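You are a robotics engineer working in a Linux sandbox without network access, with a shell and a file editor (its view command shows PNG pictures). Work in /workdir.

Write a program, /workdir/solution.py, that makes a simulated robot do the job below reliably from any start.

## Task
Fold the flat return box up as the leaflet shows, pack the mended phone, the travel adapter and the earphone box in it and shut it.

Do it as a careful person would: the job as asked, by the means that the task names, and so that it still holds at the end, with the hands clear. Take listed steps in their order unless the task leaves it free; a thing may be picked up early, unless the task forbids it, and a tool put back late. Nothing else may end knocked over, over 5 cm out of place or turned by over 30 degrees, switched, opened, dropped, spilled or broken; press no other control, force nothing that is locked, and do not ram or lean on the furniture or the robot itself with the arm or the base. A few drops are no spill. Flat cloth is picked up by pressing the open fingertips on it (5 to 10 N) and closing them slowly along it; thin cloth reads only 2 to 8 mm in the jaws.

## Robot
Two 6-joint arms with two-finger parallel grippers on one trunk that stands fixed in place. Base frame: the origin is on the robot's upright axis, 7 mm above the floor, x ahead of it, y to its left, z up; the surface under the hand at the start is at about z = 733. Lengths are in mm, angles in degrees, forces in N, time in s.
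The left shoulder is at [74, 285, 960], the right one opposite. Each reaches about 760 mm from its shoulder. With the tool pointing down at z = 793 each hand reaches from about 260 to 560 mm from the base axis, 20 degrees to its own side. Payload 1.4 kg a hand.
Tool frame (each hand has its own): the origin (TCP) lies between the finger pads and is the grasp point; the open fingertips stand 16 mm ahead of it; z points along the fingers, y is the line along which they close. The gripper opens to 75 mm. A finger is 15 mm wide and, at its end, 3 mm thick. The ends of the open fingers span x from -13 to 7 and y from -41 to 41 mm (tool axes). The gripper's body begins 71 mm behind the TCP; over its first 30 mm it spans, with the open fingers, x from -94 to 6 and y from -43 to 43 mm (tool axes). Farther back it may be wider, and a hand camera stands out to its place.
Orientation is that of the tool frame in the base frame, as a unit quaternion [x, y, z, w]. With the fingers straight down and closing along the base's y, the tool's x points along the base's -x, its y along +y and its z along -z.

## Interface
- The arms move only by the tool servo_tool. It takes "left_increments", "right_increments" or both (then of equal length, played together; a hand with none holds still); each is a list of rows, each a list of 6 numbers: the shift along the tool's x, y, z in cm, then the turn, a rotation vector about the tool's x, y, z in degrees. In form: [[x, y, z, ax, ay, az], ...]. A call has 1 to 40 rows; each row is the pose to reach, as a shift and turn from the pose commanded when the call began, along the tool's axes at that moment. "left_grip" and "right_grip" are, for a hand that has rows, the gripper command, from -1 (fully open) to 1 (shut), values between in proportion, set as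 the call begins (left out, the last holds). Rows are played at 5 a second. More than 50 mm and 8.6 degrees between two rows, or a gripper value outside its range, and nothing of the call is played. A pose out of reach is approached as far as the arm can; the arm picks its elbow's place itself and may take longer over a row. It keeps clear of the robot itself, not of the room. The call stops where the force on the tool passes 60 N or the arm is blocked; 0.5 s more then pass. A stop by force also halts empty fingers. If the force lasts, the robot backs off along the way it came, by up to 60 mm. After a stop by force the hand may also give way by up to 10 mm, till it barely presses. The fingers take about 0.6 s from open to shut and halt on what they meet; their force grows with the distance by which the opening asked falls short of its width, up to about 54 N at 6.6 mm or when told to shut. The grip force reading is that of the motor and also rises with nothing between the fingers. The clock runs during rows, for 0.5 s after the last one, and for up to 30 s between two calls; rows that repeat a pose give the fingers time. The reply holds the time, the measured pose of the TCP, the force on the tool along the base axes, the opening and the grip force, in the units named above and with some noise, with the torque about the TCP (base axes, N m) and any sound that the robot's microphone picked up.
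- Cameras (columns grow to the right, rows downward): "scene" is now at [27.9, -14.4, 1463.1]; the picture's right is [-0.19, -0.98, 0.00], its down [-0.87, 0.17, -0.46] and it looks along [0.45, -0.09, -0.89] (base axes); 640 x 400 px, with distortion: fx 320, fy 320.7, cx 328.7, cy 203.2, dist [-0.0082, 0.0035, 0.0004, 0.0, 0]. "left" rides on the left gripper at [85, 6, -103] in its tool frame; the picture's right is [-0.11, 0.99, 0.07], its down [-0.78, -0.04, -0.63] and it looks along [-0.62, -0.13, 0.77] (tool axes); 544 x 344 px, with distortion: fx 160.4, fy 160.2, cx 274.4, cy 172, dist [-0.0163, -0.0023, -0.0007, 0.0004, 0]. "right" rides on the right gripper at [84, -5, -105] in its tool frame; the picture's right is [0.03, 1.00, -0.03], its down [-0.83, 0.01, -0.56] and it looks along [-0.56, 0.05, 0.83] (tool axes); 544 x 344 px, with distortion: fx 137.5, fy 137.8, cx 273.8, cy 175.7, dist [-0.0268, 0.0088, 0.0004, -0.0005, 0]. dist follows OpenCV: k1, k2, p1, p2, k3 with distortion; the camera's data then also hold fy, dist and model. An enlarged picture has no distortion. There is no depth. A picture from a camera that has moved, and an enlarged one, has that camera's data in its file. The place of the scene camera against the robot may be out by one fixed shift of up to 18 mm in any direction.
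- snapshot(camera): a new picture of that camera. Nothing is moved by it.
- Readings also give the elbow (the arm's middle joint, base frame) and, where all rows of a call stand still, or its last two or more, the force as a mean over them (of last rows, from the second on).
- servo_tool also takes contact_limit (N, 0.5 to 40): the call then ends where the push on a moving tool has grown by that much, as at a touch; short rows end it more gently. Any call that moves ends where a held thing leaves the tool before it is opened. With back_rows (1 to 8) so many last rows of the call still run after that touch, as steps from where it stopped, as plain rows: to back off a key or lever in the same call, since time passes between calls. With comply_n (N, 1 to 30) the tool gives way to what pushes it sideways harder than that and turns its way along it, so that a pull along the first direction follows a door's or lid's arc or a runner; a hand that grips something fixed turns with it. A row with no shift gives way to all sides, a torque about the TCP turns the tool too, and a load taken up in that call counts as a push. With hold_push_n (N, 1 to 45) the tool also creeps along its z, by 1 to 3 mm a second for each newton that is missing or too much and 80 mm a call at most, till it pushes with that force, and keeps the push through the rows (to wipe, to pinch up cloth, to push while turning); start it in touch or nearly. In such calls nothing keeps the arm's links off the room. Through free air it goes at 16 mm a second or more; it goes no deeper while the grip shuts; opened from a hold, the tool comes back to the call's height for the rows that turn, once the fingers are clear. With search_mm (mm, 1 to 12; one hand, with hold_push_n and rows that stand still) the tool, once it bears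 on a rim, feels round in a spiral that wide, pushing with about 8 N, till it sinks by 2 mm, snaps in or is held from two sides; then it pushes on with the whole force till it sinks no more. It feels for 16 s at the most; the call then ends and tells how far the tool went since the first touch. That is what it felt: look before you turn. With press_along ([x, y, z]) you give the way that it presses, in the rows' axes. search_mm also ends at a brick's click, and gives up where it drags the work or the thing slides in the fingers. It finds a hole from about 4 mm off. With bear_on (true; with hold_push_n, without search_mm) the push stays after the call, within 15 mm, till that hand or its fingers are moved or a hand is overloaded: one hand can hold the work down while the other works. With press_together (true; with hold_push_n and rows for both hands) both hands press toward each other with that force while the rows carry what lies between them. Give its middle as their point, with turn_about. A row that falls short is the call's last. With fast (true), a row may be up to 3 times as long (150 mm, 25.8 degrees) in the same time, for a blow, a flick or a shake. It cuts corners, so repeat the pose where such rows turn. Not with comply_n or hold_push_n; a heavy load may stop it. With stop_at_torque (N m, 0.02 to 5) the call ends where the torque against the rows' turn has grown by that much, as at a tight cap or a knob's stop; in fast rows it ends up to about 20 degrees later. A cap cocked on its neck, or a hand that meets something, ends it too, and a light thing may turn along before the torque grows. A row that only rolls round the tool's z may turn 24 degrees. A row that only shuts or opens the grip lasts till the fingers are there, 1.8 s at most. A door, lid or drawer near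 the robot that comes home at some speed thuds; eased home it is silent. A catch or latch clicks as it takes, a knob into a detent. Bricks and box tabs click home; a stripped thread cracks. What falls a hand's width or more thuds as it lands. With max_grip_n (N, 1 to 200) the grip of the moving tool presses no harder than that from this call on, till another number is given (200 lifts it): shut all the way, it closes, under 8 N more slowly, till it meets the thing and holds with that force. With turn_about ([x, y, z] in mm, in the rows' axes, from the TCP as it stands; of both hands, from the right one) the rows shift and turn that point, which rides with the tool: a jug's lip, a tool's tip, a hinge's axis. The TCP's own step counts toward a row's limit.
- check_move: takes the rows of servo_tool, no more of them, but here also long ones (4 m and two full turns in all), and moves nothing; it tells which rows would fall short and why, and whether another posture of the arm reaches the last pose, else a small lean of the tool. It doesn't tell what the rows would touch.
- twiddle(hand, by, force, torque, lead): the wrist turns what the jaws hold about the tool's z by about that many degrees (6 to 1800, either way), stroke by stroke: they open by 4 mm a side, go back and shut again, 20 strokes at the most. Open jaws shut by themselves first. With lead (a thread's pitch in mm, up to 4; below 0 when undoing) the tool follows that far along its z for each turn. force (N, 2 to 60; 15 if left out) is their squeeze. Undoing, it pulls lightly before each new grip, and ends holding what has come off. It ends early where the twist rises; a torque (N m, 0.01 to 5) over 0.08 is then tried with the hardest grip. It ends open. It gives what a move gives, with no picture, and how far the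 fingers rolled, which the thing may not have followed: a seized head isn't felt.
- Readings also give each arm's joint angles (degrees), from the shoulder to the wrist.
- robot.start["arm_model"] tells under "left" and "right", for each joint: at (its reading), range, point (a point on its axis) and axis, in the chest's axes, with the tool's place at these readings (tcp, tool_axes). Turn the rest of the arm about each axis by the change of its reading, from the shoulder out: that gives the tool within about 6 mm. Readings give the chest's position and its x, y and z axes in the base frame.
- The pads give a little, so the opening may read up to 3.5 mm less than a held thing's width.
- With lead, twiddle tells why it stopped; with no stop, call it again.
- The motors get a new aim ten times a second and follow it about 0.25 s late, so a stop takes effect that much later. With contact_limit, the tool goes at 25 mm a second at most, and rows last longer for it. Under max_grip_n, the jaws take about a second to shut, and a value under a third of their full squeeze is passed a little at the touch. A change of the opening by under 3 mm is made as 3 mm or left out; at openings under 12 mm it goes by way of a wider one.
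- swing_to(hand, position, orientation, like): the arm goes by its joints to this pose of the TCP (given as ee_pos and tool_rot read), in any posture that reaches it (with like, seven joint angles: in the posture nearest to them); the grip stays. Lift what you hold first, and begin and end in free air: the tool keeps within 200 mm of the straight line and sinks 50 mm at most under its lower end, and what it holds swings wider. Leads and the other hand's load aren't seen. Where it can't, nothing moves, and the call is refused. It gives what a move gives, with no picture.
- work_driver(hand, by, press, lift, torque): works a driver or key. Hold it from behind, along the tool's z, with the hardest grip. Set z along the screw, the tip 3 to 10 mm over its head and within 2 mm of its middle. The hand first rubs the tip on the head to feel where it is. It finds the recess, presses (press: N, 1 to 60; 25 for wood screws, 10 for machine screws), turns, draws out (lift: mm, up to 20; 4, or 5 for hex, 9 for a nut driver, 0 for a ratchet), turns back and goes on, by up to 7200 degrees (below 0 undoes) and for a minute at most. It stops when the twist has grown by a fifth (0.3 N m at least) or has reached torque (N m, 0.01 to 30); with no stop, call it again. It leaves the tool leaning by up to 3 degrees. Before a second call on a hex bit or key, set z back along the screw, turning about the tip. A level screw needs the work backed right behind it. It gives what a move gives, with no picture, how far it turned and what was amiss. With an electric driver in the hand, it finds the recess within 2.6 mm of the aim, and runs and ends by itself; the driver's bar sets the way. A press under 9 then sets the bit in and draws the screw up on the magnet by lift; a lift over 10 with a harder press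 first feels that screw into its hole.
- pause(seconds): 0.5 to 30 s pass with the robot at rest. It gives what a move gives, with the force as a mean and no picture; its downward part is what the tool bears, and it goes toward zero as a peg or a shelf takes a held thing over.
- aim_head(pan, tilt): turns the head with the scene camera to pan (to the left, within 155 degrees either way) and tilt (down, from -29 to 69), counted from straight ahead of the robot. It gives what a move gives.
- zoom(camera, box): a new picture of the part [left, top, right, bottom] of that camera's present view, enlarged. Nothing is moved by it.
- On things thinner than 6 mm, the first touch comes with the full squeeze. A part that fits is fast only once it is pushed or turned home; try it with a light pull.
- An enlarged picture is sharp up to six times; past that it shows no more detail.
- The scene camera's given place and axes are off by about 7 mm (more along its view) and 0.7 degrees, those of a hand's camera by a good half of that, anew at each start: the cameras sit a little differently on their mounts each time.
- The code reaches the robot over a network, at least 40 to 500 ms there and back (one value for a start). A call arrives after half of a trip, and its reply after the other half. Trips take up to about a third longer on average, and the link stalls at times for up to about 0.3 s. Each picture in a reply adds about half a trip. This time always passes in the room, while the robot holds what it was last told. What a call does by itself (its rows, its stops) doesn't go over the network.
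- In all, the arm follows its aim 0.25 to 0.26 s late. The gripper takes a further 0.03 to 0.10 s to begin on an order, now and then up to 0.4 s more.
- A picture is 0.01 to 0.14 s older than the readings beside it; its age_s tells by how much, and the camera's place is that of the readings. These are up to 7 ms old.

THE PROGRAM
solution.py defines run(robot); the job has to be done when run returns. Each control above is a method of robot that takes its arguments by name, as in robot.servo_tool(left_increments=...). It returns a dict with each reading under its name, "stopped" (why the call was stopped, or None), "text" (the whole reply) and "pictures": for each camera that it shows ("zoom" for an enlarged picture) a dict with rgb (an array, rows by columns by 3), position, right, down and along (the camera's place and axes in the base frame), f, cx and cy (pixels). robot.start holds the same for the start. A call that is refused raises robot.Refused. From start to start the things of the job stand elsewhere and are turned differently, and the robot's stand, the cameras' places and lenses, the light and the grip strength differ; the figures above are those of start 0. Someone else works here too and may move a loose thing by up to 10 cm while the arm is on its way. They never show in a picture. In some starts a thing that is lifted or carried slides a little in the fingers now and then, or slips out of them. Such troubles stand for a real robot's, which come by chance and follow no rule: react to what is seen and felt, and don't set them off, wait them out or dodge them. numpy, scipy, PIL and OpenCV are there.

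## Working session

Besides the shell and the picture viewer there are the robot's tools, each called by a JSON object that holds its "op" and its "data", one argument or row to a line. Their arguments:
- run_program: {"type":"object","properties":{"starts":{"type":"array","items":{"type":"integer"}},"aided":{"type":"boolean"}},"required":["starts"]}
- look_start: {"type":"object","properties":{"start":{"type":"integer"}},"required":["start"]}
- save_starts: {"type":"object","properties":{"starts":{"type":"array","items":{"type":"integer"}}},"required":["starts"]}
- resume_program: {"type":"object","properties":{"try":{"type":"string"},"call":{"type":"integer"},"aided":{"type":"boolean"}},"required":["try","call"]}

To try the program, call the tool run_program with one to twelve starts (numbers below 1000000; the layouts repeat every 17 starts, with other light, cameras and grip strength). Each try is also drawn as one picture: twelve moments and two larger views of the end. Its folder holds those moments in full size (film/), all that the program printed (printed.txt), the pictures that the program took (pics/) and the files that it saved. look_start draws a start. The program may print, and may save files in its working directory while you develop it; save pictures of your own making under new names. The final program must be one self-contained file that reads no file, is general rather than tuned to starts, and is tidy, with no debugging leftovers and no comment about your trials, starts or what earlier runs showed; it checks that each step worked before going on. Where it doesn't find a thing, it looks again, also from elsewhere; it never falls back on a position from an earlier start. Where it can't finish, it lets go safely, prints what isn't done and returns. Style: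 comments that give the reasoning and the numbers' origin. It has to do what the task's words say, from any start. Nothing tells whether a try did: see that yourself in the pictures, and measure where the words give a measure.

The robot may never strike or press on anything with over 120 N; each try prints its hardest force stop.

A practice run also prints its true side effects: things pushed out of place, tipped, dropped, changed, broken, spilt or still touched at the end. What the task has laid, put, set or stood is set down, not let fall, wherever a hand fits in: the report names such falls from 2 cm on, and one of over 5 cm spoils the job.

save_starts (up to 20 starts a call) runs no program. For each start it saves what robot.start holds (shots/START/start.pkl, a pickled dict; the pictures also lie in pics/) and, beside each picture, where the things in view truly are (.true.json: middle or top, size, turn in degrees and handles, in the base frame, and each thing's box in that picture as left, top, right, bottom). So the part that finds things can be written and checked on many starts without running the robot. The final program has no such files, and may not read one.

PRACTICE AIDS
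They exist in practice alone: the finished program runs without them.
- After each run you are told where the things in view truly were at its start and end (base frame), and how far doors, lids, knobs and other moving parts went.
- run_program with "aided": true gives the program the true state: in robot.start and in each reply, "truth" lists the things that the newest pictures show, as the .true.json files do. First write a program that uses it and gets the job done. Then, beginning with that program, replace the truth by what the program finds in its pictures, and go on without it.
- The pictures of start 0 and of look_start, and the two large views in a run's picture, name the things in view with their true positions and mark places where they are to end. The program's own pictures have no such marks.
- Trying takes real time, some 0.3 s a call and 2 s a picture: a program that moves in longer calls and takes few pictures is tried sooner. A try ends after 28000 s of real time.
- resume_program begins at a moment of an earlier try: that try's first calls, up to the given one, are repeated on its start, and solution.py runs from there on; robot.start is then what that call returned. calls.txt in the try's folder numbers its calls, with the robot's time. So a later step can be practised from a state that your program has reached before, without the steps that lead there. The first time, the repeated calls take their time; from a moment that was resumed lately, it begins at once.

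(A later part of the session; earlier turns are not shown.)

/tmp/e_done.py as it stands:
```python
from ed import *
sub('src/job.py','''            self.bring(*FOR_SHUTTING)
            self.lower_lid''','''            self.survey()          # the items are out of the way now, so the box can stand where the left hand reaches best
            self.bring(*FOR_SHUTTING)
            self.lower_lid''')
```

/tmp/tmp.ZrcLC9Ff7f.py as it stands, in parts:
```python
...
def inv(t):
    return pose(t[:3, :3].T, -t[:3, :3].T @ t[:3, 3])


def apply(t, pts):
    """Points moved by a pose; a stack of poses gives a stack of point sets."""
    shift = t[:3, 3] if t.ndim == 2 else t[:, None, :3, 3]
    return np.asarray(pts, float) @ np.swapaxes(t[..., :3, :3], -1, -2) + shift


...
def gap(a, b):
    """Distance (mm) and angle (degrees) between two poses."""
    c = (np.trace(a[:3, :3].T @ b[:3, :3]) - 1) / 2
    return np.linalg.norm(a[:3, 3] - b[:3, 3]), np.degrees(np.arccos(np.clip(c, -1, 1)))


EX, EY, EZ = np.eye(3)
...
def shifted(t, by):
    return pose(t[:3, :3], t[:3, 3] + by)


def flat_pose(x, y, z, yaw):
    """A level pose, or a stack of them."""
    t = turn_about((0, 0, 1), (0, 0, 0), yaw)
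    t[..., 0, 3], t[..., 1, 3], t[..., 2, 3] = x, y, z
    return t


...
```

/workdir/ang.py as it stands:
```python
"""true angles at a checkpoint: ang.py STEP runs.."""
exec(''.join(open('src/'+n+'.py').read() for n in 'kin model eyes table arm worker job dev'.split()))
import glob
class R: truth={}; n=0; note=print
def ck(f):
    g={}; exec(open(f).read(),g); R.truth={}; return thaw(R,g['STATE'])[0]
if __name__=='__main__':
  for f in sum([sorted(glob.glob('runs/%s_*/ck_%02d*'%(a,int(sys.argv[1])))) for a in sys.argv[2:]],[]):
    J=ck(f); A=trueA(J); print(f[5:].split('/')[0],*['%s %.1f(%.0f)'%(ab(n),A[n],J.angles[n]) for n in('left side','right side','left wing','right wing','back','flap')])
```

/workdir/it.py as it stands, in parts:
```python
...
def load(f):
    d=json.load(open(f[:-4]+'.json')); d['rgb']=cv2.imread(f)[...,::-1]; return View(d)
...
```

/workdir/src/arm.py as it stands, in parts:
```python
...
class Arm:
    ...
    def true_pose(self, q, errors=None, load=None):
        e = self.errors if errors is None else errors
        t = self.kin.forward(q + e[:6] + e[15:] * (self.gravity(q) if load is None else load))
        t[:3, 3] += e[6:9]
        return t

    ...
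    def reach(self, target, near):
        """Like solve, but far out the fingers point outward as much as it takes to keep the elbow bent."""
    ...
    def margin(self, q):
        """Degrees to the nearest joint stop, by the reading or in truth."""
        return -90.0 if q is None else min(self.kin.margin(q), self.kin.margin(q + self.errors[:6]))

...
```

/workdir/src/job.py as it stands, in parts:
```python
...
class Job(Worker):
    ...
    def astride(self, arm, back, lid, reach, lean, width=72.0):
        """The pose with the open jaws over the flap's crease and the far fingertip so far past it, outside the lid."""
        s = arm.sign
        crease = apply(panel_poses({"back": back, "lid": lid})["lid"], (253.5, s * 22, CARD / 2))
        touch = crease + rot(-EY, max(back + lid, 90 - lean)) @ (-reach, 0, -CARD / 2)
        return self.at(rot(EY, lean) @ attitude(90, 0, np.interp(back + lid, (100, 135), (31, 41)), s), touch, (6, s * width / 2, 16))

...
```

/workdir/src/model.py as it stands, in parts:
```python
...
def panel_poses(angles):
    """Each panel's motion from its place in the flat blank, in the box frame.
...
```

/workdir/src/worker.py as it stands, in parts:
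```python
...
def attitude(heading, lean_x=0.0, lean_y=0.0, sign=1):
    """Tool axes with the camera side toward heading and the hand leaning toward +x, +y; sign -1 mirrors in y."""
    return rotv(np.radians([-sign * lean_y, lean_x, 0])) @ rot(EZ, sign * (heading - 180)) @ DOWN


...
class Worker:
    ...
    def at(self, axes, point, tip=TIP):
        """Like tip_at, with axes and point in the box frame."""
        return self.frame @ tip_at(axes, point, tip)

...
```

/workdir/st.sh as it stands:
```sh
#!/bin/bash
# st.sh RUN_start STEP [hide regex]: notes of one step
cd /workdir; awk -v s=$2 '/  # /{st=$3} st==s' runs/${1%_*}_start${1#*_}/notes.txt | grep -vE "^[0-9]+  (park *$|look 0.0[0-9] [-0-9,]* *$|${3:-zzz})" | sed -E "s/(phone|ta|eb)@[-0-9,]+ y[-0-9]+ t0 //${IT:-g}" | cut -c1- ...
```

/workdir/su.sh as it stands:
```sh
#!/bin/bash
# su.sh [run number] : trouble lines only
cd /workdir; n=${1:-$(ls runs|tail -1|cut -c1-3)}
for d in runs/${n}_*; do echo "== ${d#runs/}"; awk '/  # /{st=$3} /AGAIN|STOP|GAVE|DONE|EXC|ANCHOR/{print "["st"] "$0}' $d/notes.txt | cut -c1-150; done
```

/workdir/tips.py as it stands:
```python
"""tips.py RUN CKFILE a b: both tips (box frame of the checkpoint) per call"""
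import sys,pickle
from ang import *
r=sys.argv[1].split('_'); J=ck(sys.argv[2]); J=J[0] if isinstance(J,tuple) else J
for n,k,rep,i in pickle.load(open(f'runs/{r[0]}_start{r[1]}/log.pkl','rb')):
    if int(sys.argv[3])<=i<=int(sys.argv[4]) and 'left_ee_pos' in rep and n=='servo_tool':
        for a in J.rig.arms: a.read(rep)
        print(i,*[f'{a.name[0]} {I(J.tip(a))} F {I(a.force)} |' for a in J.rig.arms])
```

{"op": "run_program", "data": {
  "starts": [79,80,81,82,83,84],
  "aided": true
}}

```text
start 79: the program ran to its end; ended at 1110 s after 482 calls; force stops 0; side effects: none; picture: runs/116_start79/film.png
truly, at the start (base frame, mm): flat return box middle [421.0, -94.0, 750.0], turned -89.0 degrees; mended phone middle [589.0, 217.0, 757.0], turned -1.0 degrees; flat return box inside top [423.0, -94.0, 752.0], turned -89.0 degrees; travel adapter middle [514.0, -287.0, 759.0], turned -6.0 degrees; earphone box middle [317.0, -340.0, 759.0], turned 3.0 degrees; flat return box right front ear middle [326.0, -212.0, 750.0], turned to -0.0 degrees (shut 90.0, open 0.0); flat return box left front ear middle [322.0, 20.0, 750.0], turned to -0.0 degrees (shut 90.0, open 0.0); flat return box right side middle [424.0, -210.0, 750.0], turned to 0.0 degrees (shut 90.0, open 0.0); flat return box inner wall middle [270.0, -97.0, 750.0], turned to -0.0 degrees (shut 90.0, open 0.0); flat return box wall top middle [297.0, -96.0, 750.0], turned to -0.0 degrees (shut 90.0, open 0.0); flat return box front wall middle [325.0, -96.0, 750.0], turned to -0.0 degrees (shut 90.0, open 0.0); flat return box left side middle [419.0, 22.0, 750.0], turned to 0.0 degrees (shut 90.0, open 0.0); flat return box right back ear middle [519.0, -208.0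, 750.0], turned to 0.0 degrees (shut 90.0, open 0.0); flat return box left back ear middle [515.0, 24.0, 750.0], turned to 0.0 degrees (shut 90.0, open 0.0); flat return box back wall middle [518.0, -92.0, 750.0], turned to -0.0 degrees (shut 90.0, open 0.0); flat return box right lid wing middle [614.0, -196.0, 750.0], turned to 0.0 degrees (shut 90.0, open 0.0)
truly, at the end (base frame, mm): flat return box inside top [403.0, -1.0, 752.0], turned -86.0 degrees; blue charging lead middle [398.0, 369.0, 751.0]; green charging lead middle [346.0, 506.0, 751.0]; narrow green plug middle [455.0, 434.0, 752.0], turned -116.0 degrees; narrow blue plug middle [491.0, 355.0, 752.0], turned -72.0 degrees; wide blue plug middle [511.0, 406.0, 753.0], turned -80.0 degrees; flat return box right side middle [407.0, -92.0, 775.0], turned to 90.8 degrees (shut 90.0, open 0.0); flat return box right lid wing middle [412.0, -86.0, 777.0], turned to 94.0 degrees (shut 90.0, open 0.0); flat return box left side middle [395.0, 90.0, 775.0], turned to 89.9 degrees (shut 90.0, open 0.0); flat return box left lid wing middle [400.0, 84.0, 777.0], turned to 96.3 degrees (shut 90.0, open 0.0); flat return box wall top middle [333.0, -6.0, 799.0], turned to 90.3 degrees (shut 90.0, open 0.0); flat return box front wall middle [329.0, -6.0, 775.0], turned to 89.4 degrees (shut 90.0, open 0.0); flat return box inner wall middle [337.0, -5.0, 775.0], turned to 88.9 degrees (shut 90.0, open 0.0); flat return box lid flap middle [341.0, -5.0, 772.0], turned to 84.5 degrees (shut 90.0, open 0.0); flat return box left back ear middle [465.0, 68.0, 775.0], turned to 89.4 degrees (shut 90.0, open 0.0); charger switch middle [599.0, 571.0, 811.0], slid to 0.0 (shut 0.0, open 14.0)
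truly, parts that move: flat return box right front ear turns from 90 (shut) to 0 (open) degrees: -0 at the start, -75.6 to 152.4 on the way, 89.6 at the end; flat return box left front ear turns from 90 (shut) to 0 (open) degrees: -0 at the start, -75.8 to 150.8 on the way, 89.6 at the end; flat return box right side turns from 90 (shut) to 0 (open) degrees: 0 at the start, 0 to 160.1 on the way, 90.8 at the end; flat return box inner wall turns from 90 (shut) to 0 (open) degrees: -0 at the start, -0 to 107.2 on the way, 88.9 at the end; flat return box wall top turns from 90 (shut) to 0 (open) degrees: -0 at the start, -0 to 98.4 on the way, 90.3 at the end; flat return box front wall turns from 90 (shut) to 0 (open) degrees: -0 at the start, -0 to 90.6 on the way, 89.4 at the end; flat return box left side turns from 90 (shut) to 0 (open) degrees: 0 at the start, 0 to 160.1 on the way, 89.9 at the end; flat return box right back ear turns from 90 (shut) to 0 (open) degrees: 0 at the start, -75.6 to 147 on the way, 89.5 at the end

start 80: the program ran to its end; ended at 1165 s after 458 calls; force stops 0; side effects: none; picture: runs/116_start80/film.png
truly, at the start (base frame, mm): flat return box middle [414.0, -1.0, 746.0], turned -96.0 degrees; mended phone middle [294.0, 243.0, 752.0], turned -109.0 degrees; flat return box inside top [416.0, -1.0, 747.0], turned -96.0 degrees; travel adapter middle [595.0, -258.0, 755.0], turned -102.0 degrees; earphone box middle [371.0, -306.0, 754.0], turned 121.0 degrees; flat return box left front ear middle [328.0, 124.0, 746.0], turned to -0.0 degrees (shut 90.0, open 0.0); flat return box wall top middle [291.0, 11.0, 746.0], turned to -0.0 degrees (shut 90.0, open 0.0); flat return box front wall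 middle [318.0, 9.0, 746.0], turned to -0.0 degrees (shut 90.0, open 0.0); flat return box inner wall middle [263.0, 14.0, 746.0], turned to -0.0 degrees (shut 90.0, open 0.0); flat return box left side middle [425.0, 115.0, 746.0], turned to 0.0 degrees (shut 90.0, open 0.0); flat return box right front ear middle [306.0, -107.0, 746.0], turned to -0.0 degrees (shut 90.0, open 0.0); flat return box right side middle [403.0, -116.0, 746.0], turned to 0.0 degrees (shut 90.0, open 0.0); narrow blue plug middle [389.0, 301.0, 748.0], turned -112.0 degrees; flat return box left back ear middle [521.0, 105.0, 746.0], turned to 0.0 degrees (shut 90.0, open 0.0); flat return box right back ear middle [498.0, -125.0, 746.0], turned to 0.0 degrees (shut 90.0, open 0.0); flat return box back wall middle [510.0, -10.0, 746.0], turned to -0.0 degrees (shut 90.0, open 0.0)
truly, at the end (base frame, mm): flat return box middle [401.0, -2.0, 746.0], turned -84.0 degrees; flat return box inside top [402.0, -2.0, 747.0], turned -84.0 degrees; blue charging lead middle [310.0, 362.0, 747.0]; green charging lead middle [352.0, 411.0, 749.0]; narrow blue plug middle [389.0, 301.0, 748.0], turned -112.0 degrees; wide blue plug middle [425.0, 391.0, 749.0], turned -66.0 degrees; narrow green plug middle [428.0, 503.0, 748.0], turned -29.0 degrees; flat return box left side middle [390.0, 88.0, 771.0], turned to 91.4 degrees (shut 90.0, open 0.0); flat return box right side middle [411.0, -93.0, 771.0], turned to 90.5 degrees (shut 90.0, open 0.0); flat return box left lid wing middle [396.0, 82.0, 773.0], turned to 100.1 degrees (shut 90.0, open 0.0); flat return box right lid wing middle [415.0, -87.0, 773.0], turned to 94.1 degrees (shut 90.0, open 0.0); charger switch middle [529.0, 576.0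, 807.0], slid to 0.0 (shut 0.0, open 14.0); flat return box wall top middle [332.0, -10.0, 795.0], turned to 90.7 degrees (shut 90.0, open 0.0); flat return box front wall middle [329.0, -10.0, 771.0], turned to 89.4 degrees (shut 90.0, open 0.0); flat return box inner wall middle [336.0, -9.0, 771.0], turned to 88.4 degrees (shut 90.0, open 0.0); flat return box lid flap middle [341.0, -9.0, 768.0], turned to 84.5 degrees (shut 90.0, open 0.0)
truly, parts that move: flat return box left front ear turns from 90 (shut) to 0 (open) degrees: -0 at the start, -77.7 to 151.5 on the way, 89.6 at the end; flat return box wall top turns from 90 (shut) to 0 (open) degrees: -0 at the start, -0 to 98.7 on the way, 90.7 at the end; flat return box front wall turns from 90 (shut) to 0 (open) degrees: -0 at the start, -0 to 90.6 on the way, 89.4 at the end; flat return box inner wall turns from 90 (shut) to 0 (open) degrees: -0 at the start, -0 to 109.1 on the way, 88.4 at the end; flat return box left side turns from 90 (shut) to 0 (open) degrees: 0 at the start, 0 to 160.7 on the way, 91.4 at the end; flat return box right front ear turns from 90 (shut) to 0 (open) degrees: -0 at the start, -74.8 to 151.6 on the way, 89.6 at the end; flat return box right side turns from 90 (shut) to 0 (open) degrees: 0 at the start, 0 to 159.9 on the way, 90.5 at the end; flat return box left back ear turns from 90 (shut) to 0 (open) degrees: 0 at the start, -77.6 to 151.5 on the way, 89.5 at the end

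start 81: the program ran to its end; ended at 1063 s after 488 calls; force stops 0; side effects: none; picture: runs/116_start81/film.png
truly, at the start (base frame, mm): flat return box middle [441.0, -67.0, 732.0], turned -99.0 degrees; mended phone middle [381.0, 206.0, 738.0], turned -147.0 degrees; flat return box inside top [443.0, -67.0, 733.0], turned -99.0 degrees; travel adapter middle [469.0, -325.0, 742.0], turned 67.0 degrees; earphone box middle [300.0, -314.0, 740.0], turned 157.0 degrees; flat return box inner wall middle [292.0, -43.0, 732.0], turned to -0.0 degrees (shut 90.0, open 0.0); flat return box wall top middle [319.0, -47.0, 732.0], turned to -0.0 degrees (shut 90.0, open 0.0); flat return box right front ear middle [327.0, -166.0, 732.0], turned to -0.0 degrees (shut 90.0, open 0.0); flat return box front wall middle [346.0, -52.0, 732.0], turned to -0.0 degrees (shut 90.0, open 0.0); flat return box left front ear middle [363.0, 63.0, 732.0], turned to -0.0 degrees (shut 90.0, open 0.0); flat return box right side middle [423.0, -181.0, 732.0], turned to 0.0 degrees (shut 90.0, open 0.0); flat return box left side middle [459.0, 48.0, 732.0], turned to 0.0 degrees (shut 90.0, open 0.0); flat return box right back ear middle [518.0, -196.0, 732.0], turned to 0.0 degrees (shut 90.0, open 0.0); flat return box back wall middle [536.0, -82.0, 732.0], turned to -0.0 degrees (shut 90.0, open 0.0); flat return box left back ear middle [554.0, 33.0, 732.0], turned to 0.0 degrees (shut 90.0, open 0.0); narrow blue plug middle [430.0, 274.0, 734.0], turned -106.0 degrees
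truly, at the end (base frame, mm): flat return box middle [401.0, -2.0, 732.0], turned -88.0 degrees; blue charging lead middle [334.0, 339.0, 732.0]; green charging lead middle [373.0, 465.0, 732.0]; wide blue plug middle [410.0, 305.0, 735.0], turned -153.0 degrees; narrow blue plug middle [430.0, 274.0, 734.0], turned -106.0 degrees; narrow green plug middle [474.0, 432.0, 734.0], turned -81.0 degrees; wide green plug middle [477.0, 471.0, 735.0], turned -110.0 degrees; flat return box left side middle [398.0, 90.0, 756.0], turned to 89.9 degrees (shut 90.0, open 0.0); flat return box left lid wing middle [403.0, 83.0, 760.0], turned to 98.1 degrees (shut 90.0, open 0.0); flat return box right side middle [404.0, -93.0, 756.0], turned to 91.2 degrees (shut 90.0, open 0.0); flat return box right lid wing middle [409.0, -87.0, 760.0], turned to 96.1 degrees (shut 90.0, open 0.0); flat return box wall top middle [333.0, -4.0, 781.0], turned to 91.3 degrees (shut 90.0, open 0.0); flat return box left back ear middle [467.0, 65.0, 756.0], turned to 89.4 degrees (shut 90.0, open 0.0); flat return box front wall middle [329.0, -4.0, 756.0], turned to 89.4 degrees (shut 90.0, open 0.0); flat return box inner wall middle [336.0, -4.0, 756.0], turned to 87.9 degrees (shut 90.0, open 0.0); flat return box lid flap middle [341.0, -4.0, 756.0], turned to 85.4 degrees (shut 90.0, open 0.0)
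truly, parts that move: flat return box inner wall turns from 90 (shut) to 0 (open) degrees: -0 at the start, -0 to 108.7 on the way, 87.9 at the end; flat return box wall top turns from 90 (shut) to 0 (open) degrees: -0 at the start, -0 to 98.4 on the way, 91.3 at the end; flat return box right front ear turns from 90 (shut) to 0 (open) degrees: -0 at the start, -77.1 to 150.3 on the way, 89.6 at the end; flat return box front wall turns from 90 (shut) to 0 (open) degrees: -0 at the start, -0 to 90.6 on the way, 89.4 at the end; flat return box left front ear turns from 90 (shut) to 0 (open) degrees: -0 at the start, -77.5 to 149.8 on the way, 89.6 at the end; flat return box right side turns from 90 (shut) to 0 (open) degrees: 0 at the start, 0 to 160.6 on the way, 91.2 at the end; flat return box left side turns from 90 (shut) to 0 (open) degrees: 0 at the start, 0 to 160.7 on the way, 89.9 at the end; flat return box right back ear turns from 90 (shut) to 0 (open) degrees: 0 at the start, -77.1 to 147.3 on the way, 89.5 at the end

start 82: the program ran to its end; ended at 1419 s after 553 calls; force stops 0; side effects: none; picture: runs/116_start82/film.png
truly, at the start (base frame, mm): flat return box middle [351.0, -86.0, 748.0], turned -85.0 degrees; mended phone middle [350.0, 209.0, 755.0], turned -97.0 degrees; flat return box inside top [353.0, -86.0, 750.0], turned -85.0 degrees; travel adapter middle [457.0, -282.0, 757.0], turned -129.0 degrees; earphone box middle [609.0, -266.0, 758.0], turned -168.0 degrees; flat return box left front ear middle [245.0, 22.0, 748.0], turned to -0.0 degrees (shut 90.0, open 0.0); flat return box right front ear middle [264.0, -209.0, 748.0], turned to -0.0 degrees (shut 90.0, open 0.0); flat return box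 right side middle [361.0, -201.0, 748.0], turned to 0.0 degrees (shut 90.0, open 0.0); flat return box left side middle [342.0, 30.0, 748.0], turned to 0.0 degrees (shut 90.0, open 0.0); flat return box front wall middle [255.0, -94.0, 748.0], turned to -0.0 degrees (shut 90.0, open 0.0); flat return box wall top middle [228.0, -96.0, 748.0], turned to -0.0 degrees (shut 90.0, open 0.0); flat return box right back ear middle [456.0, -193.0, 748.0], turned to 0.0 degrees (shut 90.0, open 0.0); flat return box inner wall middle [200.0, -98.0, 748.0], turned to -0.0 degrees (shut 90.0, open 0.0); flat return box left back ear middle [437.0, 38.0, 748.0], turned to 0.0 degrees (shut 90.0, open 0.0); flat return box back wall middle [447.0, -78.0, 748.0], turned to -0.0 degrees (shut 90.0, open 0.0); flat return box right lid wing middle [550.0, -175.0, 748.0], turned to 0.0 degrees (shut 90.0, open 0.0)
truly, at the end (base frame, mm): flat return box middle [408.0, -94.0, 748.0], turned -87.0 degrees; mended phone middle [440.0, -84.0, 758.0], turned -87.0 degrees; flat return box inside top [409.0, -94.0, 750.0], turned -87.0 degrees; travel adapter middle [387.0, -61.0, 760.0], turned -86.0 degrees; earphone box middle [391.0, -140.0, 761.0], turned -86.0 degrees; blue charging lead middle [340.0, 320.0, 749.0]; green charging lead middle [372.0, 435.0, 749.0]; wide blue plug middle [408.0, 388.0, 751.0], turned -75.0 degrees; narrow blue plug middle [454.0, 350.0, 751.0], turned -74.0 degrees; wide green plug middle [465.0, 473.0, 751.0], turned -85.0 degrees; flat return box right side middle [413.0, -185.0, 773.0], turned to 89.7 degrees (shut 90.0, open 0.0); narrow green plug middle [483.0, 434.0, 751.0], turned -101.0 degrees; flat return box right lid wing middle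 [481.0, -175.0, 850.0], turned to 94.0 degrees (shut 90.0, open 0.0); flat return box wall top middle [339.0, -98.0, 797.0], turned to 92.6 degrees (shut 90.0, open 0.0); flat return box front wall middle [336.0, -98.0, 773.0], turned to 89.4 degrees (shut 90.0, open 0.0); flat return box inner wall middle [343.0, -98.0, 773.0], turned to 86.6 degrees (shut 90.0, open 0.0)
truly, parts that move: flat return box left front ear turns from 90 (shut) to 0 (open) degrees: -0 at the start, -75.9 to 147.8 on the way, 89.6 at the end; flat return box right front ear turns from 90 (shut) to 0 (open) degrees: -0 at the start, -76.3 to 152.1 on the way, 89.6 at the end; flat return box right side turns from 90 (shut) to 0 (open) degrees: 0 at the start, 0 to 160.3 on the way, 89.7 at the end; flat return box left side turns from 90 (shut) to 0 (open) degrees: 0 at the start, 0 to 160.2 on the way, 89.9 at the end; flat return box front wall turns from 90 (shut) to 0 (open) degrees: -0 at the start, -0 to 90.6 on the way, 89.4 at the end; flat return box wall top turns from 90 (shut) to 0 (open) degrees: -0 at the start, -0 to 98.1 on the way, 92.6 at the end; flat return box right back ear turns from 90 (shut) to 0 (open) degrees: 0 at the start, -76.2 to 145.5 on the way, 86.9 at the end; flat return box inner wall turns from 90 (shut) to 0 (open) degrees: -0 at the start, -0 to 106.6 on the way, 86.6 at the end

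start 83: the program ran to its end; ended at 1151 s after 515 calls; force stops 0; side effects: none; picture: runs/116_start83/film.png
truly, at the start (base frame, mm): flat return box middle [382.0, -148.0, 746.0], turned -109.0 degrees; mended phone middle [547.0, 120.0, 752.0], turned -163.0 degrees; flat return box inside top [383.0, -149.0, 747.0], turned -109.0 degrees; travel adapter middle [264.0, -360.0, 756.0], turned -36.0 degrees; earphone box middle [386.0, -351.0, 754.0], turned -15.0 degrees; flat return box left front ear middle [327.0, -7.0, 746.0], turned to -0.0 degrees (shut 90.0, open 0.0); flat return box inner wall middle [238.0, -99.0, 746.0], turned to -0.0 degrees (shut 90.0, open 0.0); flat return box right side middle [344.0, -258.0, 746.0], turned to 0.0 degrees (shut 90.0, open 0.0); flat return box right front ear middle [252.0, -226.0, 746.0], turned to -0.0 degrees (shut 90.0, open 0.0); flat return box wall top middle [264.0, -108.0, 746.0], turned to -0.0 degrees (shut 90.0, open 0.0); flat return box front wall middle [290.0, -117.0, 746.0], turned to -0.0 degrees (shut 90.0, open 0.0); flat return box left side middle [419.0, -38.0, 746.0], turned to 0.0 degrees (shut 90.0, open 0.0); flat return box right back ear middle [434.0, -289.0, 746.0], turned to 0.0 degrees (shut 90.0, open 0.0); flat return box back wall middle [473.0, -180.0, 746.0], turned to -0.0 degrees (shut 90.0, open 0.0); flat return box left back ear middle [510.0, -70.0, 746.0], turned to 0.0 degrees (shut 90.0, open 0.0); flat return box right lid wing middle [527.0, -310.0, 746.0], turned to 0.0 degrees (shut 90.0, open 0.0)
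truly, at the end (base frame, mm): flat return box middle [401.0, 29.0, 746.0], turned -90.0 degrees; green charging lead middle [345.0, 468.0, 746.0]; blue charging lead middle [342.0, 254.0, 746.0]; narrow green plug middle [434.0, 401.0, 748.0], turned -117.0 degrees; wide blue plug middle [441.0, 299.0, 749.0], turned -72.0 degrees; wide green plug middle [453.0, 473.0, 749.0], turned -84.0 degrees; narrow blue plug middle [448.0, 198.0, 748.0], turned -111.0 degrees; flat return box left side middle [400.0, 120.0, 770.0], turned to 89.7 degrees (shut 90.0, open 0.0); flat return box left lid wing middle [403.0, 114.0, 773.0], turned to 94.3 degrees (shut 90.0, open 0.0); flat return box right side middle [401.0, -63.0, 770.0], turned to 89.5 degrees (shut 90.0, open 0.0); flat return box right lid wing middle [404.0, -57.0, 773.0], turned to 93.7 degrees (shut 90.0, open 0.0); flat return box wall top middle [332.0, 28.0, 795.0], turned to 91.2 degrees (shut 90.0, open 0.0); flat return box front wall middle [329.0, 28.0, 770.0], turned to 89.4 degrees (shut 90.0, open 0.0); flat return box inner wall middle [336.0, 28.0, 771.0], turned to 87.9 degrees (shut 90.0, open 0.0); flat return box lid flap middle [340.0, 28.0, 768.0], turned to 87.0 degrees (shut 90.0, open 0.0); charger switch middle [617.0, 486.0, 807.0], slid to 0.0 (shut 0.0, open 14.0)
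truly, parts that move: flat return box left front ear turns from 90 (shut) to 0 (open) degrees: -0 at the start, -76.3 to 150.5 on the way, 89.6 at the end; flat return box inner wall turns from 90 (shut) to 0 (open) degrees: -0 at the start, -0 to 108.8 on the way, 87.9 at the end; flat return box right side turns from 90 (shut) to 0 (open) degrees: 0 at the start, 0 to 160.4 on the way, 89.5 at the end; flat return box right front ear turns from 90 (shut) to 0 (open) degrees: -0 at the start, -76.6 to 150.9 on the way, 89.6 at the end; flat return box wall top turns from 90 (shut) to 0 (open) degrees: -0 at the start, -0.1 to 98.3 on the way, 91.2 at the end; flat return box front wall turns from 90 (shut) to 0 (open) degrees: -0 at the start, -0 to 90.6 on the way, 89.4 at the end; flat return box left side turns from 90 (shut) to 0 (open) degrees: 0 at the start, 0 to 160.3 on the way, 89.7 at the end; flat return box right back ear turns from 90 (shut) to 0 (open) degrees: 0 at the start, -76.6 to 150.2 on the way, 89.6 at the end

start 84: the program ran to its end; ended at 1117 s after 479 calls; force stops 1, the hardest at 60 N; side effects: none; picture: runs/116_start84/film.png
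truly, at the start (base frame, mm): flat return box middle [441.0, -94.0, 749.0], turned -107.0 degrees; mended phone middle [368.0, 223.0, 756.0], turned 71.0 degrees; flat return box inside top [442.0, -95.0, 750.0], turned -107.0 degrees; travel adapter middle [338.0, -320.0, 758.0], turned 169.0 degrees; earphone box middle [523.0, -320.0, 757.0], turned -131.0 degrees; flat return box right front ear middle [314.0, -177.0, 749.0], turned to -0.0 degrees (shut 90.0, open 0.0); flat return box right side middle [407.0, -205.0, 749.0], turned to 0.0 degrees (shut 90.0, open 0.0); flat return box inner wall middle [296.0, -50.0, 749.0], turned to -0.0 degrees (shut 90.0, open 0.0); flat return box left front ear middle [382.0, 45.0, 749.0], turned to -0.0 degrees (shut 90.0, open 0.0); flat return box wall top middle [322.0, -58.0, 749.0], turned to -0.0 degrees (shut 90.0, open 0.0); flat return box front wall middle [349.0, -66.0, 749.0], turned to -0.0 degrees (shut 90.0, open 0.0); flat return box right back ear middle [499.0, -233.0, 749.0], turned to 0.0 degrees (shut 90.0, open 0.0); flat return box left side middle [475.0, 17.0, 749.0], turned to 0.0 degrees (shut 90.0, open 0.0); flat return box back wall middle [533.0, -122.0, 749.0], turned to -0.0 degrees (shut 90.0, open 0.0); flat return box right lid wing middle [592.0, -251.0, 749.0], turned to 0.0 degrees (shut 90.0, open 0.0); blue charging lead middle [358.0, 351.0, 750.0]
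truly, at the end (base frame, mm): flat return box middle [404.0, -3.0, 749.0], turned -90.0 degrees; blue charging lead middle [358.0, 351.0, 750.0]; green charging lead middle [333.0, 472.0, 750.0]; narrow green plug middle [426.0, 412.0, 751.0], turned -92.0 degrees; wide blue plug middle [462.0, 376.0, 752.0], turned -93.0 degrees; narrow blue plug middle [462.0, 299.0, 751.0], turned -108.0 degrees; wide green plug middle [442.0, 545.0, 752.0], turned -66.0 degrees; flat return box right side middle [405.0, -94.0, 774.0], turned to 90.7 degrees (shut 90.0, open 0.0); flat return box right lid wing middle [409.0, -87.0, 780.0], turned to 96.6 degrees (shut 90.0, open 0.0); flat return box left side middle [403.0, 89.0, 774.0], turned to 89.8 degrees (shut 90.0, open 0.0); flat return box left lid wing middle [407.0, 82.0, 781.0], turned to 98.1 degrees (shut 90.0, open 0.0); charger switch middle [561.0, 570.0, 810.0], slid to 0.0 (shut 0.0, open 14.0); flat return box wall top middle [335.0, -3.0, 798.0], turned to 92.9 degrees (shut 90.0, open 0.0); flat return box front wall middle [332.0, -3.0, 774.0], turned to 89.4 degrees (shut 90.0, open 0.0); flat return box lid flap middle [344.0, -3.0, 779.0], turned to 87.6 degrees (shut 90.0, open 0.0); flat return box inner wall middle [339.0, -3.0, 774.0], turned to 86.3 degrees (shut 90.0, open 0.0)
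truly, parts that move: flat return box right front ear turns from 90 (shut) to 0 (open) degrees: -0 at the start, -76.2 to 153.5 on the way, 89.6 at the end; flat return box right side turns from 90 (shut) to 0 (open) degrees: 0 at the start, 0 to 160.3 on the way, 90.7 at the end; flat return box inner wall turns from 90 (shut) to 0 (open) degrees: -0 at the start, -0 to 108.4 on the way, 86.3 at the end; flat return box left front ear turns from 90 (shut) to 0 (open) degrees: -0 at the start, -76 to 151.5 on the way, 89.6 at the end; flat return box wall top turns from 90 (shut) to 0 (open) degrees: -0 at the start, -0 to 98.5 on the way, 92.9 at the end; flat return box front wall turns from 90 (shut) to 0 (open) degrees: -0 at the start, -0 to 90.6 on the way, 89.4 at the end; flat return box right back ear turns from 90 (shut) to 0 (open) degrees: 0 at the start, -76.1 to 149.7 on the way, 89.5 at the end; flat return box left side turns from 90 (shut) to 0 (open) degrees: 0 at the start, 0 to 160.3 on the way, 89.8 at the end
```

```bash
cd /workdir; ./su.sh 116 | cut -c1-200
```

```text
== 116_start79
[16] 479 DONE
== 116_start80
[16] 455 DONE
== 116_start81
[16] 485 DONE
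== 116_start82
[16] 441 AGAIN shut the lid has not followed the finger
[16] 515 AGAIN shut it did not hold
[16] 552 AGAIN shut the lid has not followed the finger
[16] 552 GAVE UP 16 shutting the lid
== 116_start83
[7] 168 AGAIN front_up it did not hold
[16] 512 DONE
== 116_start84
[1] 79 STOP stopped in row 10 (right hand): the force on the tool passed its limit at 60 N (the readings are from after the stop); the commanded pose 
[1] 88 AGAIN side_up a move was cut short: stopped in row 10 (right hand): the force on the tool passed its limit at 60 N (the readings are from after
[16] 476 DONE
```

```bash
cd /workdir; ./st.sh 116_82 16 "park|AT |pinch" | cut -c1-120 | head -62; ./st.sh 116_84 1 "park|AT " | cut -c1-100 | head -9; python3 tips.py 116_84 runs/116_start84/ck_01_*.txt 78 80; ./st.sh 116_83 7 "park|AT " | cut -c1-100 | head -14
```

```text
416  # 16 shut 417,-5,1
420 LOOK! 0.01 1,0,1 rock 0/0 back 30/37 lid 10/0 flap 55/58
427  stop r -88,-10,-1 F -3,-2,17 
428  astride l 198,15,99 F -2,1,2 w72 back=32 flap=65 
429  swing l -65,21,111 F -1,0,0 w72 back=43 lid=27 flap=59 
433  look 0.01 1,1,0 back 40/43 lid 30/27 flap 61/59
433 AT shut:1479 lower_lid:1882
440 LOOK! 0.01 0,1,0 rock 0/0 back 44/43 lid 22/27 flap 74/59
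441 AGAIN shut the lid has not followed the finger
445  look 0.01 1,0,0 rock 0/0 back 42/43 lid 28/27 flap 60/59
451  stop r -85,-7,-1 F -5,-3,19 
452  astride l 136,16,145 F -2,1,0 w72 
453  swing l -51,21,120 F -1,2,2 w72 back=89 lid=59 flap=57 
457  look 0.01 0,1,0 back 92/90 lid 60/60 flap 61/56
463  stop r 81,24,2 F 0,-2,14 rbe=90 BOX -3,0,0 
466  look 0.01 1,0,0 back 90/88 lid 65/65 flap 58/59
466  bend -36,16,103 near 16,25 p 0,0,-2 l -45,20,97 F 1,1,1 w56 lid=65 flap=59 
471  look 0.01 1,0,0 back 90/89 lid 65/66 flap 65/65
471  bend -39,17,98 near 13,25 p 1,-1,-1 l -43,21,94 F 0,0,0 w56 flap=65 
476  look 0.01 1,0,0 back 84/84 lid 71/70 flap 75/74
476  bend -34,19,94 near 8,26 p 1,-1,0 l -34,21,91 F -3,2,0 w56 back=84 lid=70 flap=74 
479  look 0.01 1,0,0 back 85/84 lid 67/68 flap 97/89
479  bend -27,19,92 near 0,30 p 2,-1,0 l -27,20,93 F -4,2,1 w56 lid=68 flap=89 
484 LOOK! 0.01 1,0,0 back 85/84 lid 68/68 flap 118/97
484  bend -24,18,90 near -4,30 p 3,-2,-2 l -23,20,89 F -3,3,3 w56 flap=97 
488 LOOK! 0.01 1,0,0 back 85/84 lid 68/68 flap 118/101
488  bend -20,18,88 near -6,29 p 3,-3,-3 l -21,20,88 F -4,4,2 w57 flap=101 
489  in -22,19,85 p 3,-3,-3 l -23,18,84 F -2,2,2 w57 lid=70 flap=105 
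490  in -23,19,82 p 3,-3,-3 l -24,18,80 F 0,0,2 w57 
491  in -24,19,78 p 3,-3,-3 l -26,17,77 F -2,1,2 w57 lid=74 
492  in -25,19,75 p 3,-3,-3 l -26,17,74 F -2,1,2 w57 
494  in -26,19,71 p 3,-2,-2 l -27,17,69 F -1,1,0 w57 lid=77 
495  in -26,19,68 p 3,-2,-2 l -28,17,67 F 0,1,1 w56 
497 LOOK! 0.01 1,0,0 back 87/86 lid 78/78 flap 115/104
498  home l -31,20,70 F -1,1,2 w57 flap=101 
499  home l -40,19,65 F 0,0,1 w72 back=90 lid=79 flap=60 
502  home p -1,0,-1 l -42,18,60 F 0,-1,2 w72 lid=83 flap=53 
505  home p 0,-2,-4 l -43,17,57 F -1,4,8 w72 lid=85 flap=40 
508  home p 0,-3,-5 l -43,17,55 F -1,3,7 w72 flap=33 
509  pressed l -43,17,55 F -1,3,8 w72 
510  free l -43,47,114 F -1,-1,-1 w72 back=86 lid=58 flap=53 
515 LOOK! 0.01 0,0,0 back 41/50 lid 64/51
515 AGAIN shut it did not hold
524  brought r -42,-93,25 F -1,0,3 w2 
529  look 0.19 2,-1,0 ls 94/90 rs 90/90
530 LOOK! 0.20 4,-1,0 ls 95/90 rs 91/90
531  look 0.01 1,-1,0 back 42/50 lid 59/51 flap 52/53 ls 95/90 rs 91/90
534  look 0.01 1,-1,0 rock 0/0 back 48/49 lid 52/50 flap 52/53
538  stop r -84,-7,-1 F -1,0,11 
539  astride l 58,13,157 F 3,-2,1 w72 
540  swing l 1,22,128 F 5,4,5 w73 back=62 lid=61 lbe=101 BOX -3,0,0 phone@34,9,13 y-90 t1 ta@-20,35,15 y-89 t1 eb@-21,-4
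544  look 0.01 1,0,1 back 72/70 lid 56/57 flap 60/60
544 AT shut:1479 lower_lid:1882
551  look 0.01 0,0,0 rock 0/0 back 53/51 lid 50/52 flap 60/60
552 AGAIN shut the lid has not followed the finger
552 GAVE UP 16 shutting the lid
553  end 
68  # 1 side_up 430,-5,2
71  hold r -30,-33,-3 F 0,-6,29 
76  open l -18,144,0 F 0,4,9 w12 BOX -1,-3,0 
77  bear l -16,141,1 F -3,17,10 w12 BOX -1,-3,0 
78  lift l -16,140,4 F 2,14,-1 w13 ls=4 BOX -1,-3,0 
79 STOP stopped in row 10 (right hand): the force on the tool passed its limit at 60 N (the readings
79 AT side_up:1209 pry:1354 move:820 play:788
87  look 0.00 1,1,0 ls 41/41 lfe -1/0 lbe 2/0
88 AGAIN side_up a move was cut short: stopped in row 10 (right hand): the force on the tool passed 
78 l -16,140,4 F 2,14,-1 | r -27,-31,1 F 2,-14,30 |
79 l -10,82,58 F 1,0,0 | r -24,-33,4 F 0,-3,7 |
80 l -13,85,56 F 1,-1,-1 | r -24,-24,9 F 1,1,2 |
142  # 7 front_up 434,-61,1
148  pinch r -1,-91,28 F 0,0,1 w2 
149  brought r -1,-91,28 F -1,1,2 w2 
154  look 0.01 1,1,0 ls 96/90 rs 89/90
157  hold r -28,37,1 F -1,-5,29 
162  open l -180,58,4 F -5,1,9 w13 BOX 5,-1,0 
163  bear l -178,59,4 F -11,1,7 w13 BOX 5,-1,0 
164  lift l -114,43,36 F 1,-1,1 w14 BOX 5,-1,0 
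166  let go l -125,42,54 F 1,-1,-2 w14 BOX 5,-1,0 
168  look 0.01 1,1,0 front 1/0 top 1/-0
168 AGAIN front_up it did not hold
171  look 0.01 0,2,0 front 0/0 top 1/-0 inner 2/-0
175  open l -183,58,3 F -6,0,10 w13 
176  bear l -180,59,4 F -14,1,8 w13 
```

```bash
cd /workdir && cat > t7.py <<'E'
from ang import *
J=ck('runs/116_start82/ck_16_416.txt'); arm=J.rig.left; z=J.box[2,3]
for x,y,slope in ((417,-5,37),(420,-5,43),(432,-35,40),(445,-35,40),(400,20,40)):
    J.box=flat_pose(x,y,z,0); out=[]
    for sh in (14,25,35,45):
        t=shifted(J.astride(arm,slope,0,14,-10),sh*EX); q=arm.reach(t,arm.reach(J.at(attitude(90,-14,25),(150,170,130)),arm.q))
        if q is None: out.append('-'); continue
        T=arm.true_pose(q); E=apply(inv(T)@J.box@panel_poses({'back':slope,'flap':56})['flap'],[(293.5,v,0) for v in range(-30,73,6)]); E=E[(E[:,0]<7)&(E[:,0]>-8-1.28*(16-E[:,2]))]
        out.append('tilt %.0f gap %.0f m %.0f'%(gap(T,t)[1],36-E[:,1].max(),arm.margin(q)))
    print(x,y,slope,*out,sep=' | ')
for n,k,rep,i in pickle.load(open('runs/116_start84/log.pkl','rb')):
    if i==79: print({a:b for a,b in k.items() if 'incr' not in a},len(k['right_increments'])); print(np.round(k['right_increments'][4::2],1).tolist()); print(np.round(k['left_increments'][4::2],1).tolist()); print([l for l in rep['text'].splitlines() if 'hear' in l or 'stop' in l])
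E
python3 t7.py
```

```text
417 | -5 | 37 | tilt 10 gap -0 m 41 | tilt 12 gap 9 m 38 | tilt 15 gap 15 m 41 | tilt 16 gap 23 m 39
420 | -5 | 43 | tilt 9 gap 5 m 40 | tilt 10 gap 14 m 37 | tilt 13 gap 21 m 40 | tilt 15 gap 28 m 38
432 | -35 | 40 | tilt 15 gap -2 m 39 | tilt 16 gap 7 m 36 | tilt 19 gap 13 m 39 | tilt 21 gap 20 m 36
445 | -35 | 40 | tilt 18 gap -4 m 40 | tilt 19 gap 4 m 37 | tilt 22 gap 9 m 39 | tilt 24 gap 16 m 36
400 | 20 | 40 | tilt 3 gap 8 m 35 | tilt 6 gap 16 m 40 | tilt 7 gap 24 m 37 | tilt 10 gap 31 m 41
{} 10
[[0.1, -0.4, 0.0, 0.7, 0.2, 0.1], [1.5, -4.6, -0.2, 9.2, 3.0, 1.3], [1.5, -4.6, -0.2, 9.2, 3.0, 1.3]]
[[-0.5, -1.9, -1.5, -0.6, -0.0, -0.8], [-0.4, -1.8, -1.8, -2.5, 0.1, -1.1], [-0.4, -1.8, -1.9, -4.4, 0.2, -1.4]]
['stops so far: 1, the hardest at 60 N', 'stopped in row 10 (right hand): the force on the tool passed its limit at 60 N (the readings are from after the stop); the commanded pose is now the measured one']
```

```bash
cd /workdir && ls && wc -l src/*.py && cat b.sh mk.sh && cat ed.py
```

```text
__pycache__
an1.py
ang.py
b.sh
bg.py
cal1.py
cal2.py
cal3.py
cal4.py
cal5.py
dry.py
ed.py
ev.py
ev2.py
ev3.py
exp
f.py
f2.py
geo.py
it.py
items.pkl
lay.py
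lg.py
lk.py
lk2.py
lk3.py
lv.py
mk.sh
mkitems.py
mont.py
mv.py
off.py
old
ortho.py
pic.py
pics
pin.py
q.py
reach.py
recal.py
runs
scan.py
sh.sh
shots
side.py
solution.py
src
st.sh
start0
stops.py
su.sh
t.py
t1.py
t2.py
t3.py
t4.py
t5.py
t6.py
t7.py
tips.py
tr.py
var.sh
   298 src/arm.py
    77 src/dev.py
   313 src/eyes.py
   711 src/job.py
   129 src/kin.py
    89 src/model.py
    50 src/table.py
   293 src/worker.py
  1960 total
#!/bin/bash
# b.sh settings [ck] : apply /tmp/e.py if present, then build; a failure leaves an empty program
cd /workdir; ( if [ -f /tmp/e.py ]; then PYTHONPATH=. python3 /tmp/e.py && mv /tmp/e.py /tmp/e_done.py; fi ) && ./mk.sh "$@" && echo built || echo "def run(robot): raise SystemError" > solution.py
#!/bin/bash
# mk.sh "python settings" [checkpoint]
cd /workdir
(cd src; cat kin.py model.py eyes.py table.py arm.py worker.py job.py dev.py; cd ..; echo "$1"; [ -n "$2" ] && cat $2) > /workdir/solution.py
python3 -m py_compile /workdir/solution.py
import re
def sub(path,old,new,count=1):
    s=open(path).read(); assert s.count(old)>=1,('missing',old); assert count!=1 or s.count(old)==1,('many',old); open(path,'w').write(s.replace(old,new))
def method(path,text):
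    """replace (or append) methods/functions given as text"""
    s=open(path).read(); ind=re.match(r'\n*( *)',text).group(1)
    for part in re.split(r'\n+(?=%sdef )'%ind,'\n'+text.strip('\n'))[1:]:
        name=re.match(r' *def (\w+)',part).group(1)
        m=re.search(r'^%sdef %s\(.*?\n(?=\n*(?:^ {0,%d}\S|\Z))'%(ind,name,len(ind)),s,re.S|re.M)
        s=s[:m.start()]+part+'\n'+s[m.end():] if m else s.rstrip('\n')+'\n\n'+('' if ind else '\n')+part+'\n'
    open(path,'w').write(s)

def drop(path,name,ind='    '):
    s=open(path).read()
    m=re.search(r'^%sdef %s\(.*?\n(?=\n*(?:^ {0,%d}\S|\Z))\n?'%(ind,name,len(ind)),s,re.S|re.M); assert m,name
    open(path,'w').write(s[:m.start()]+s[m.end():])
```

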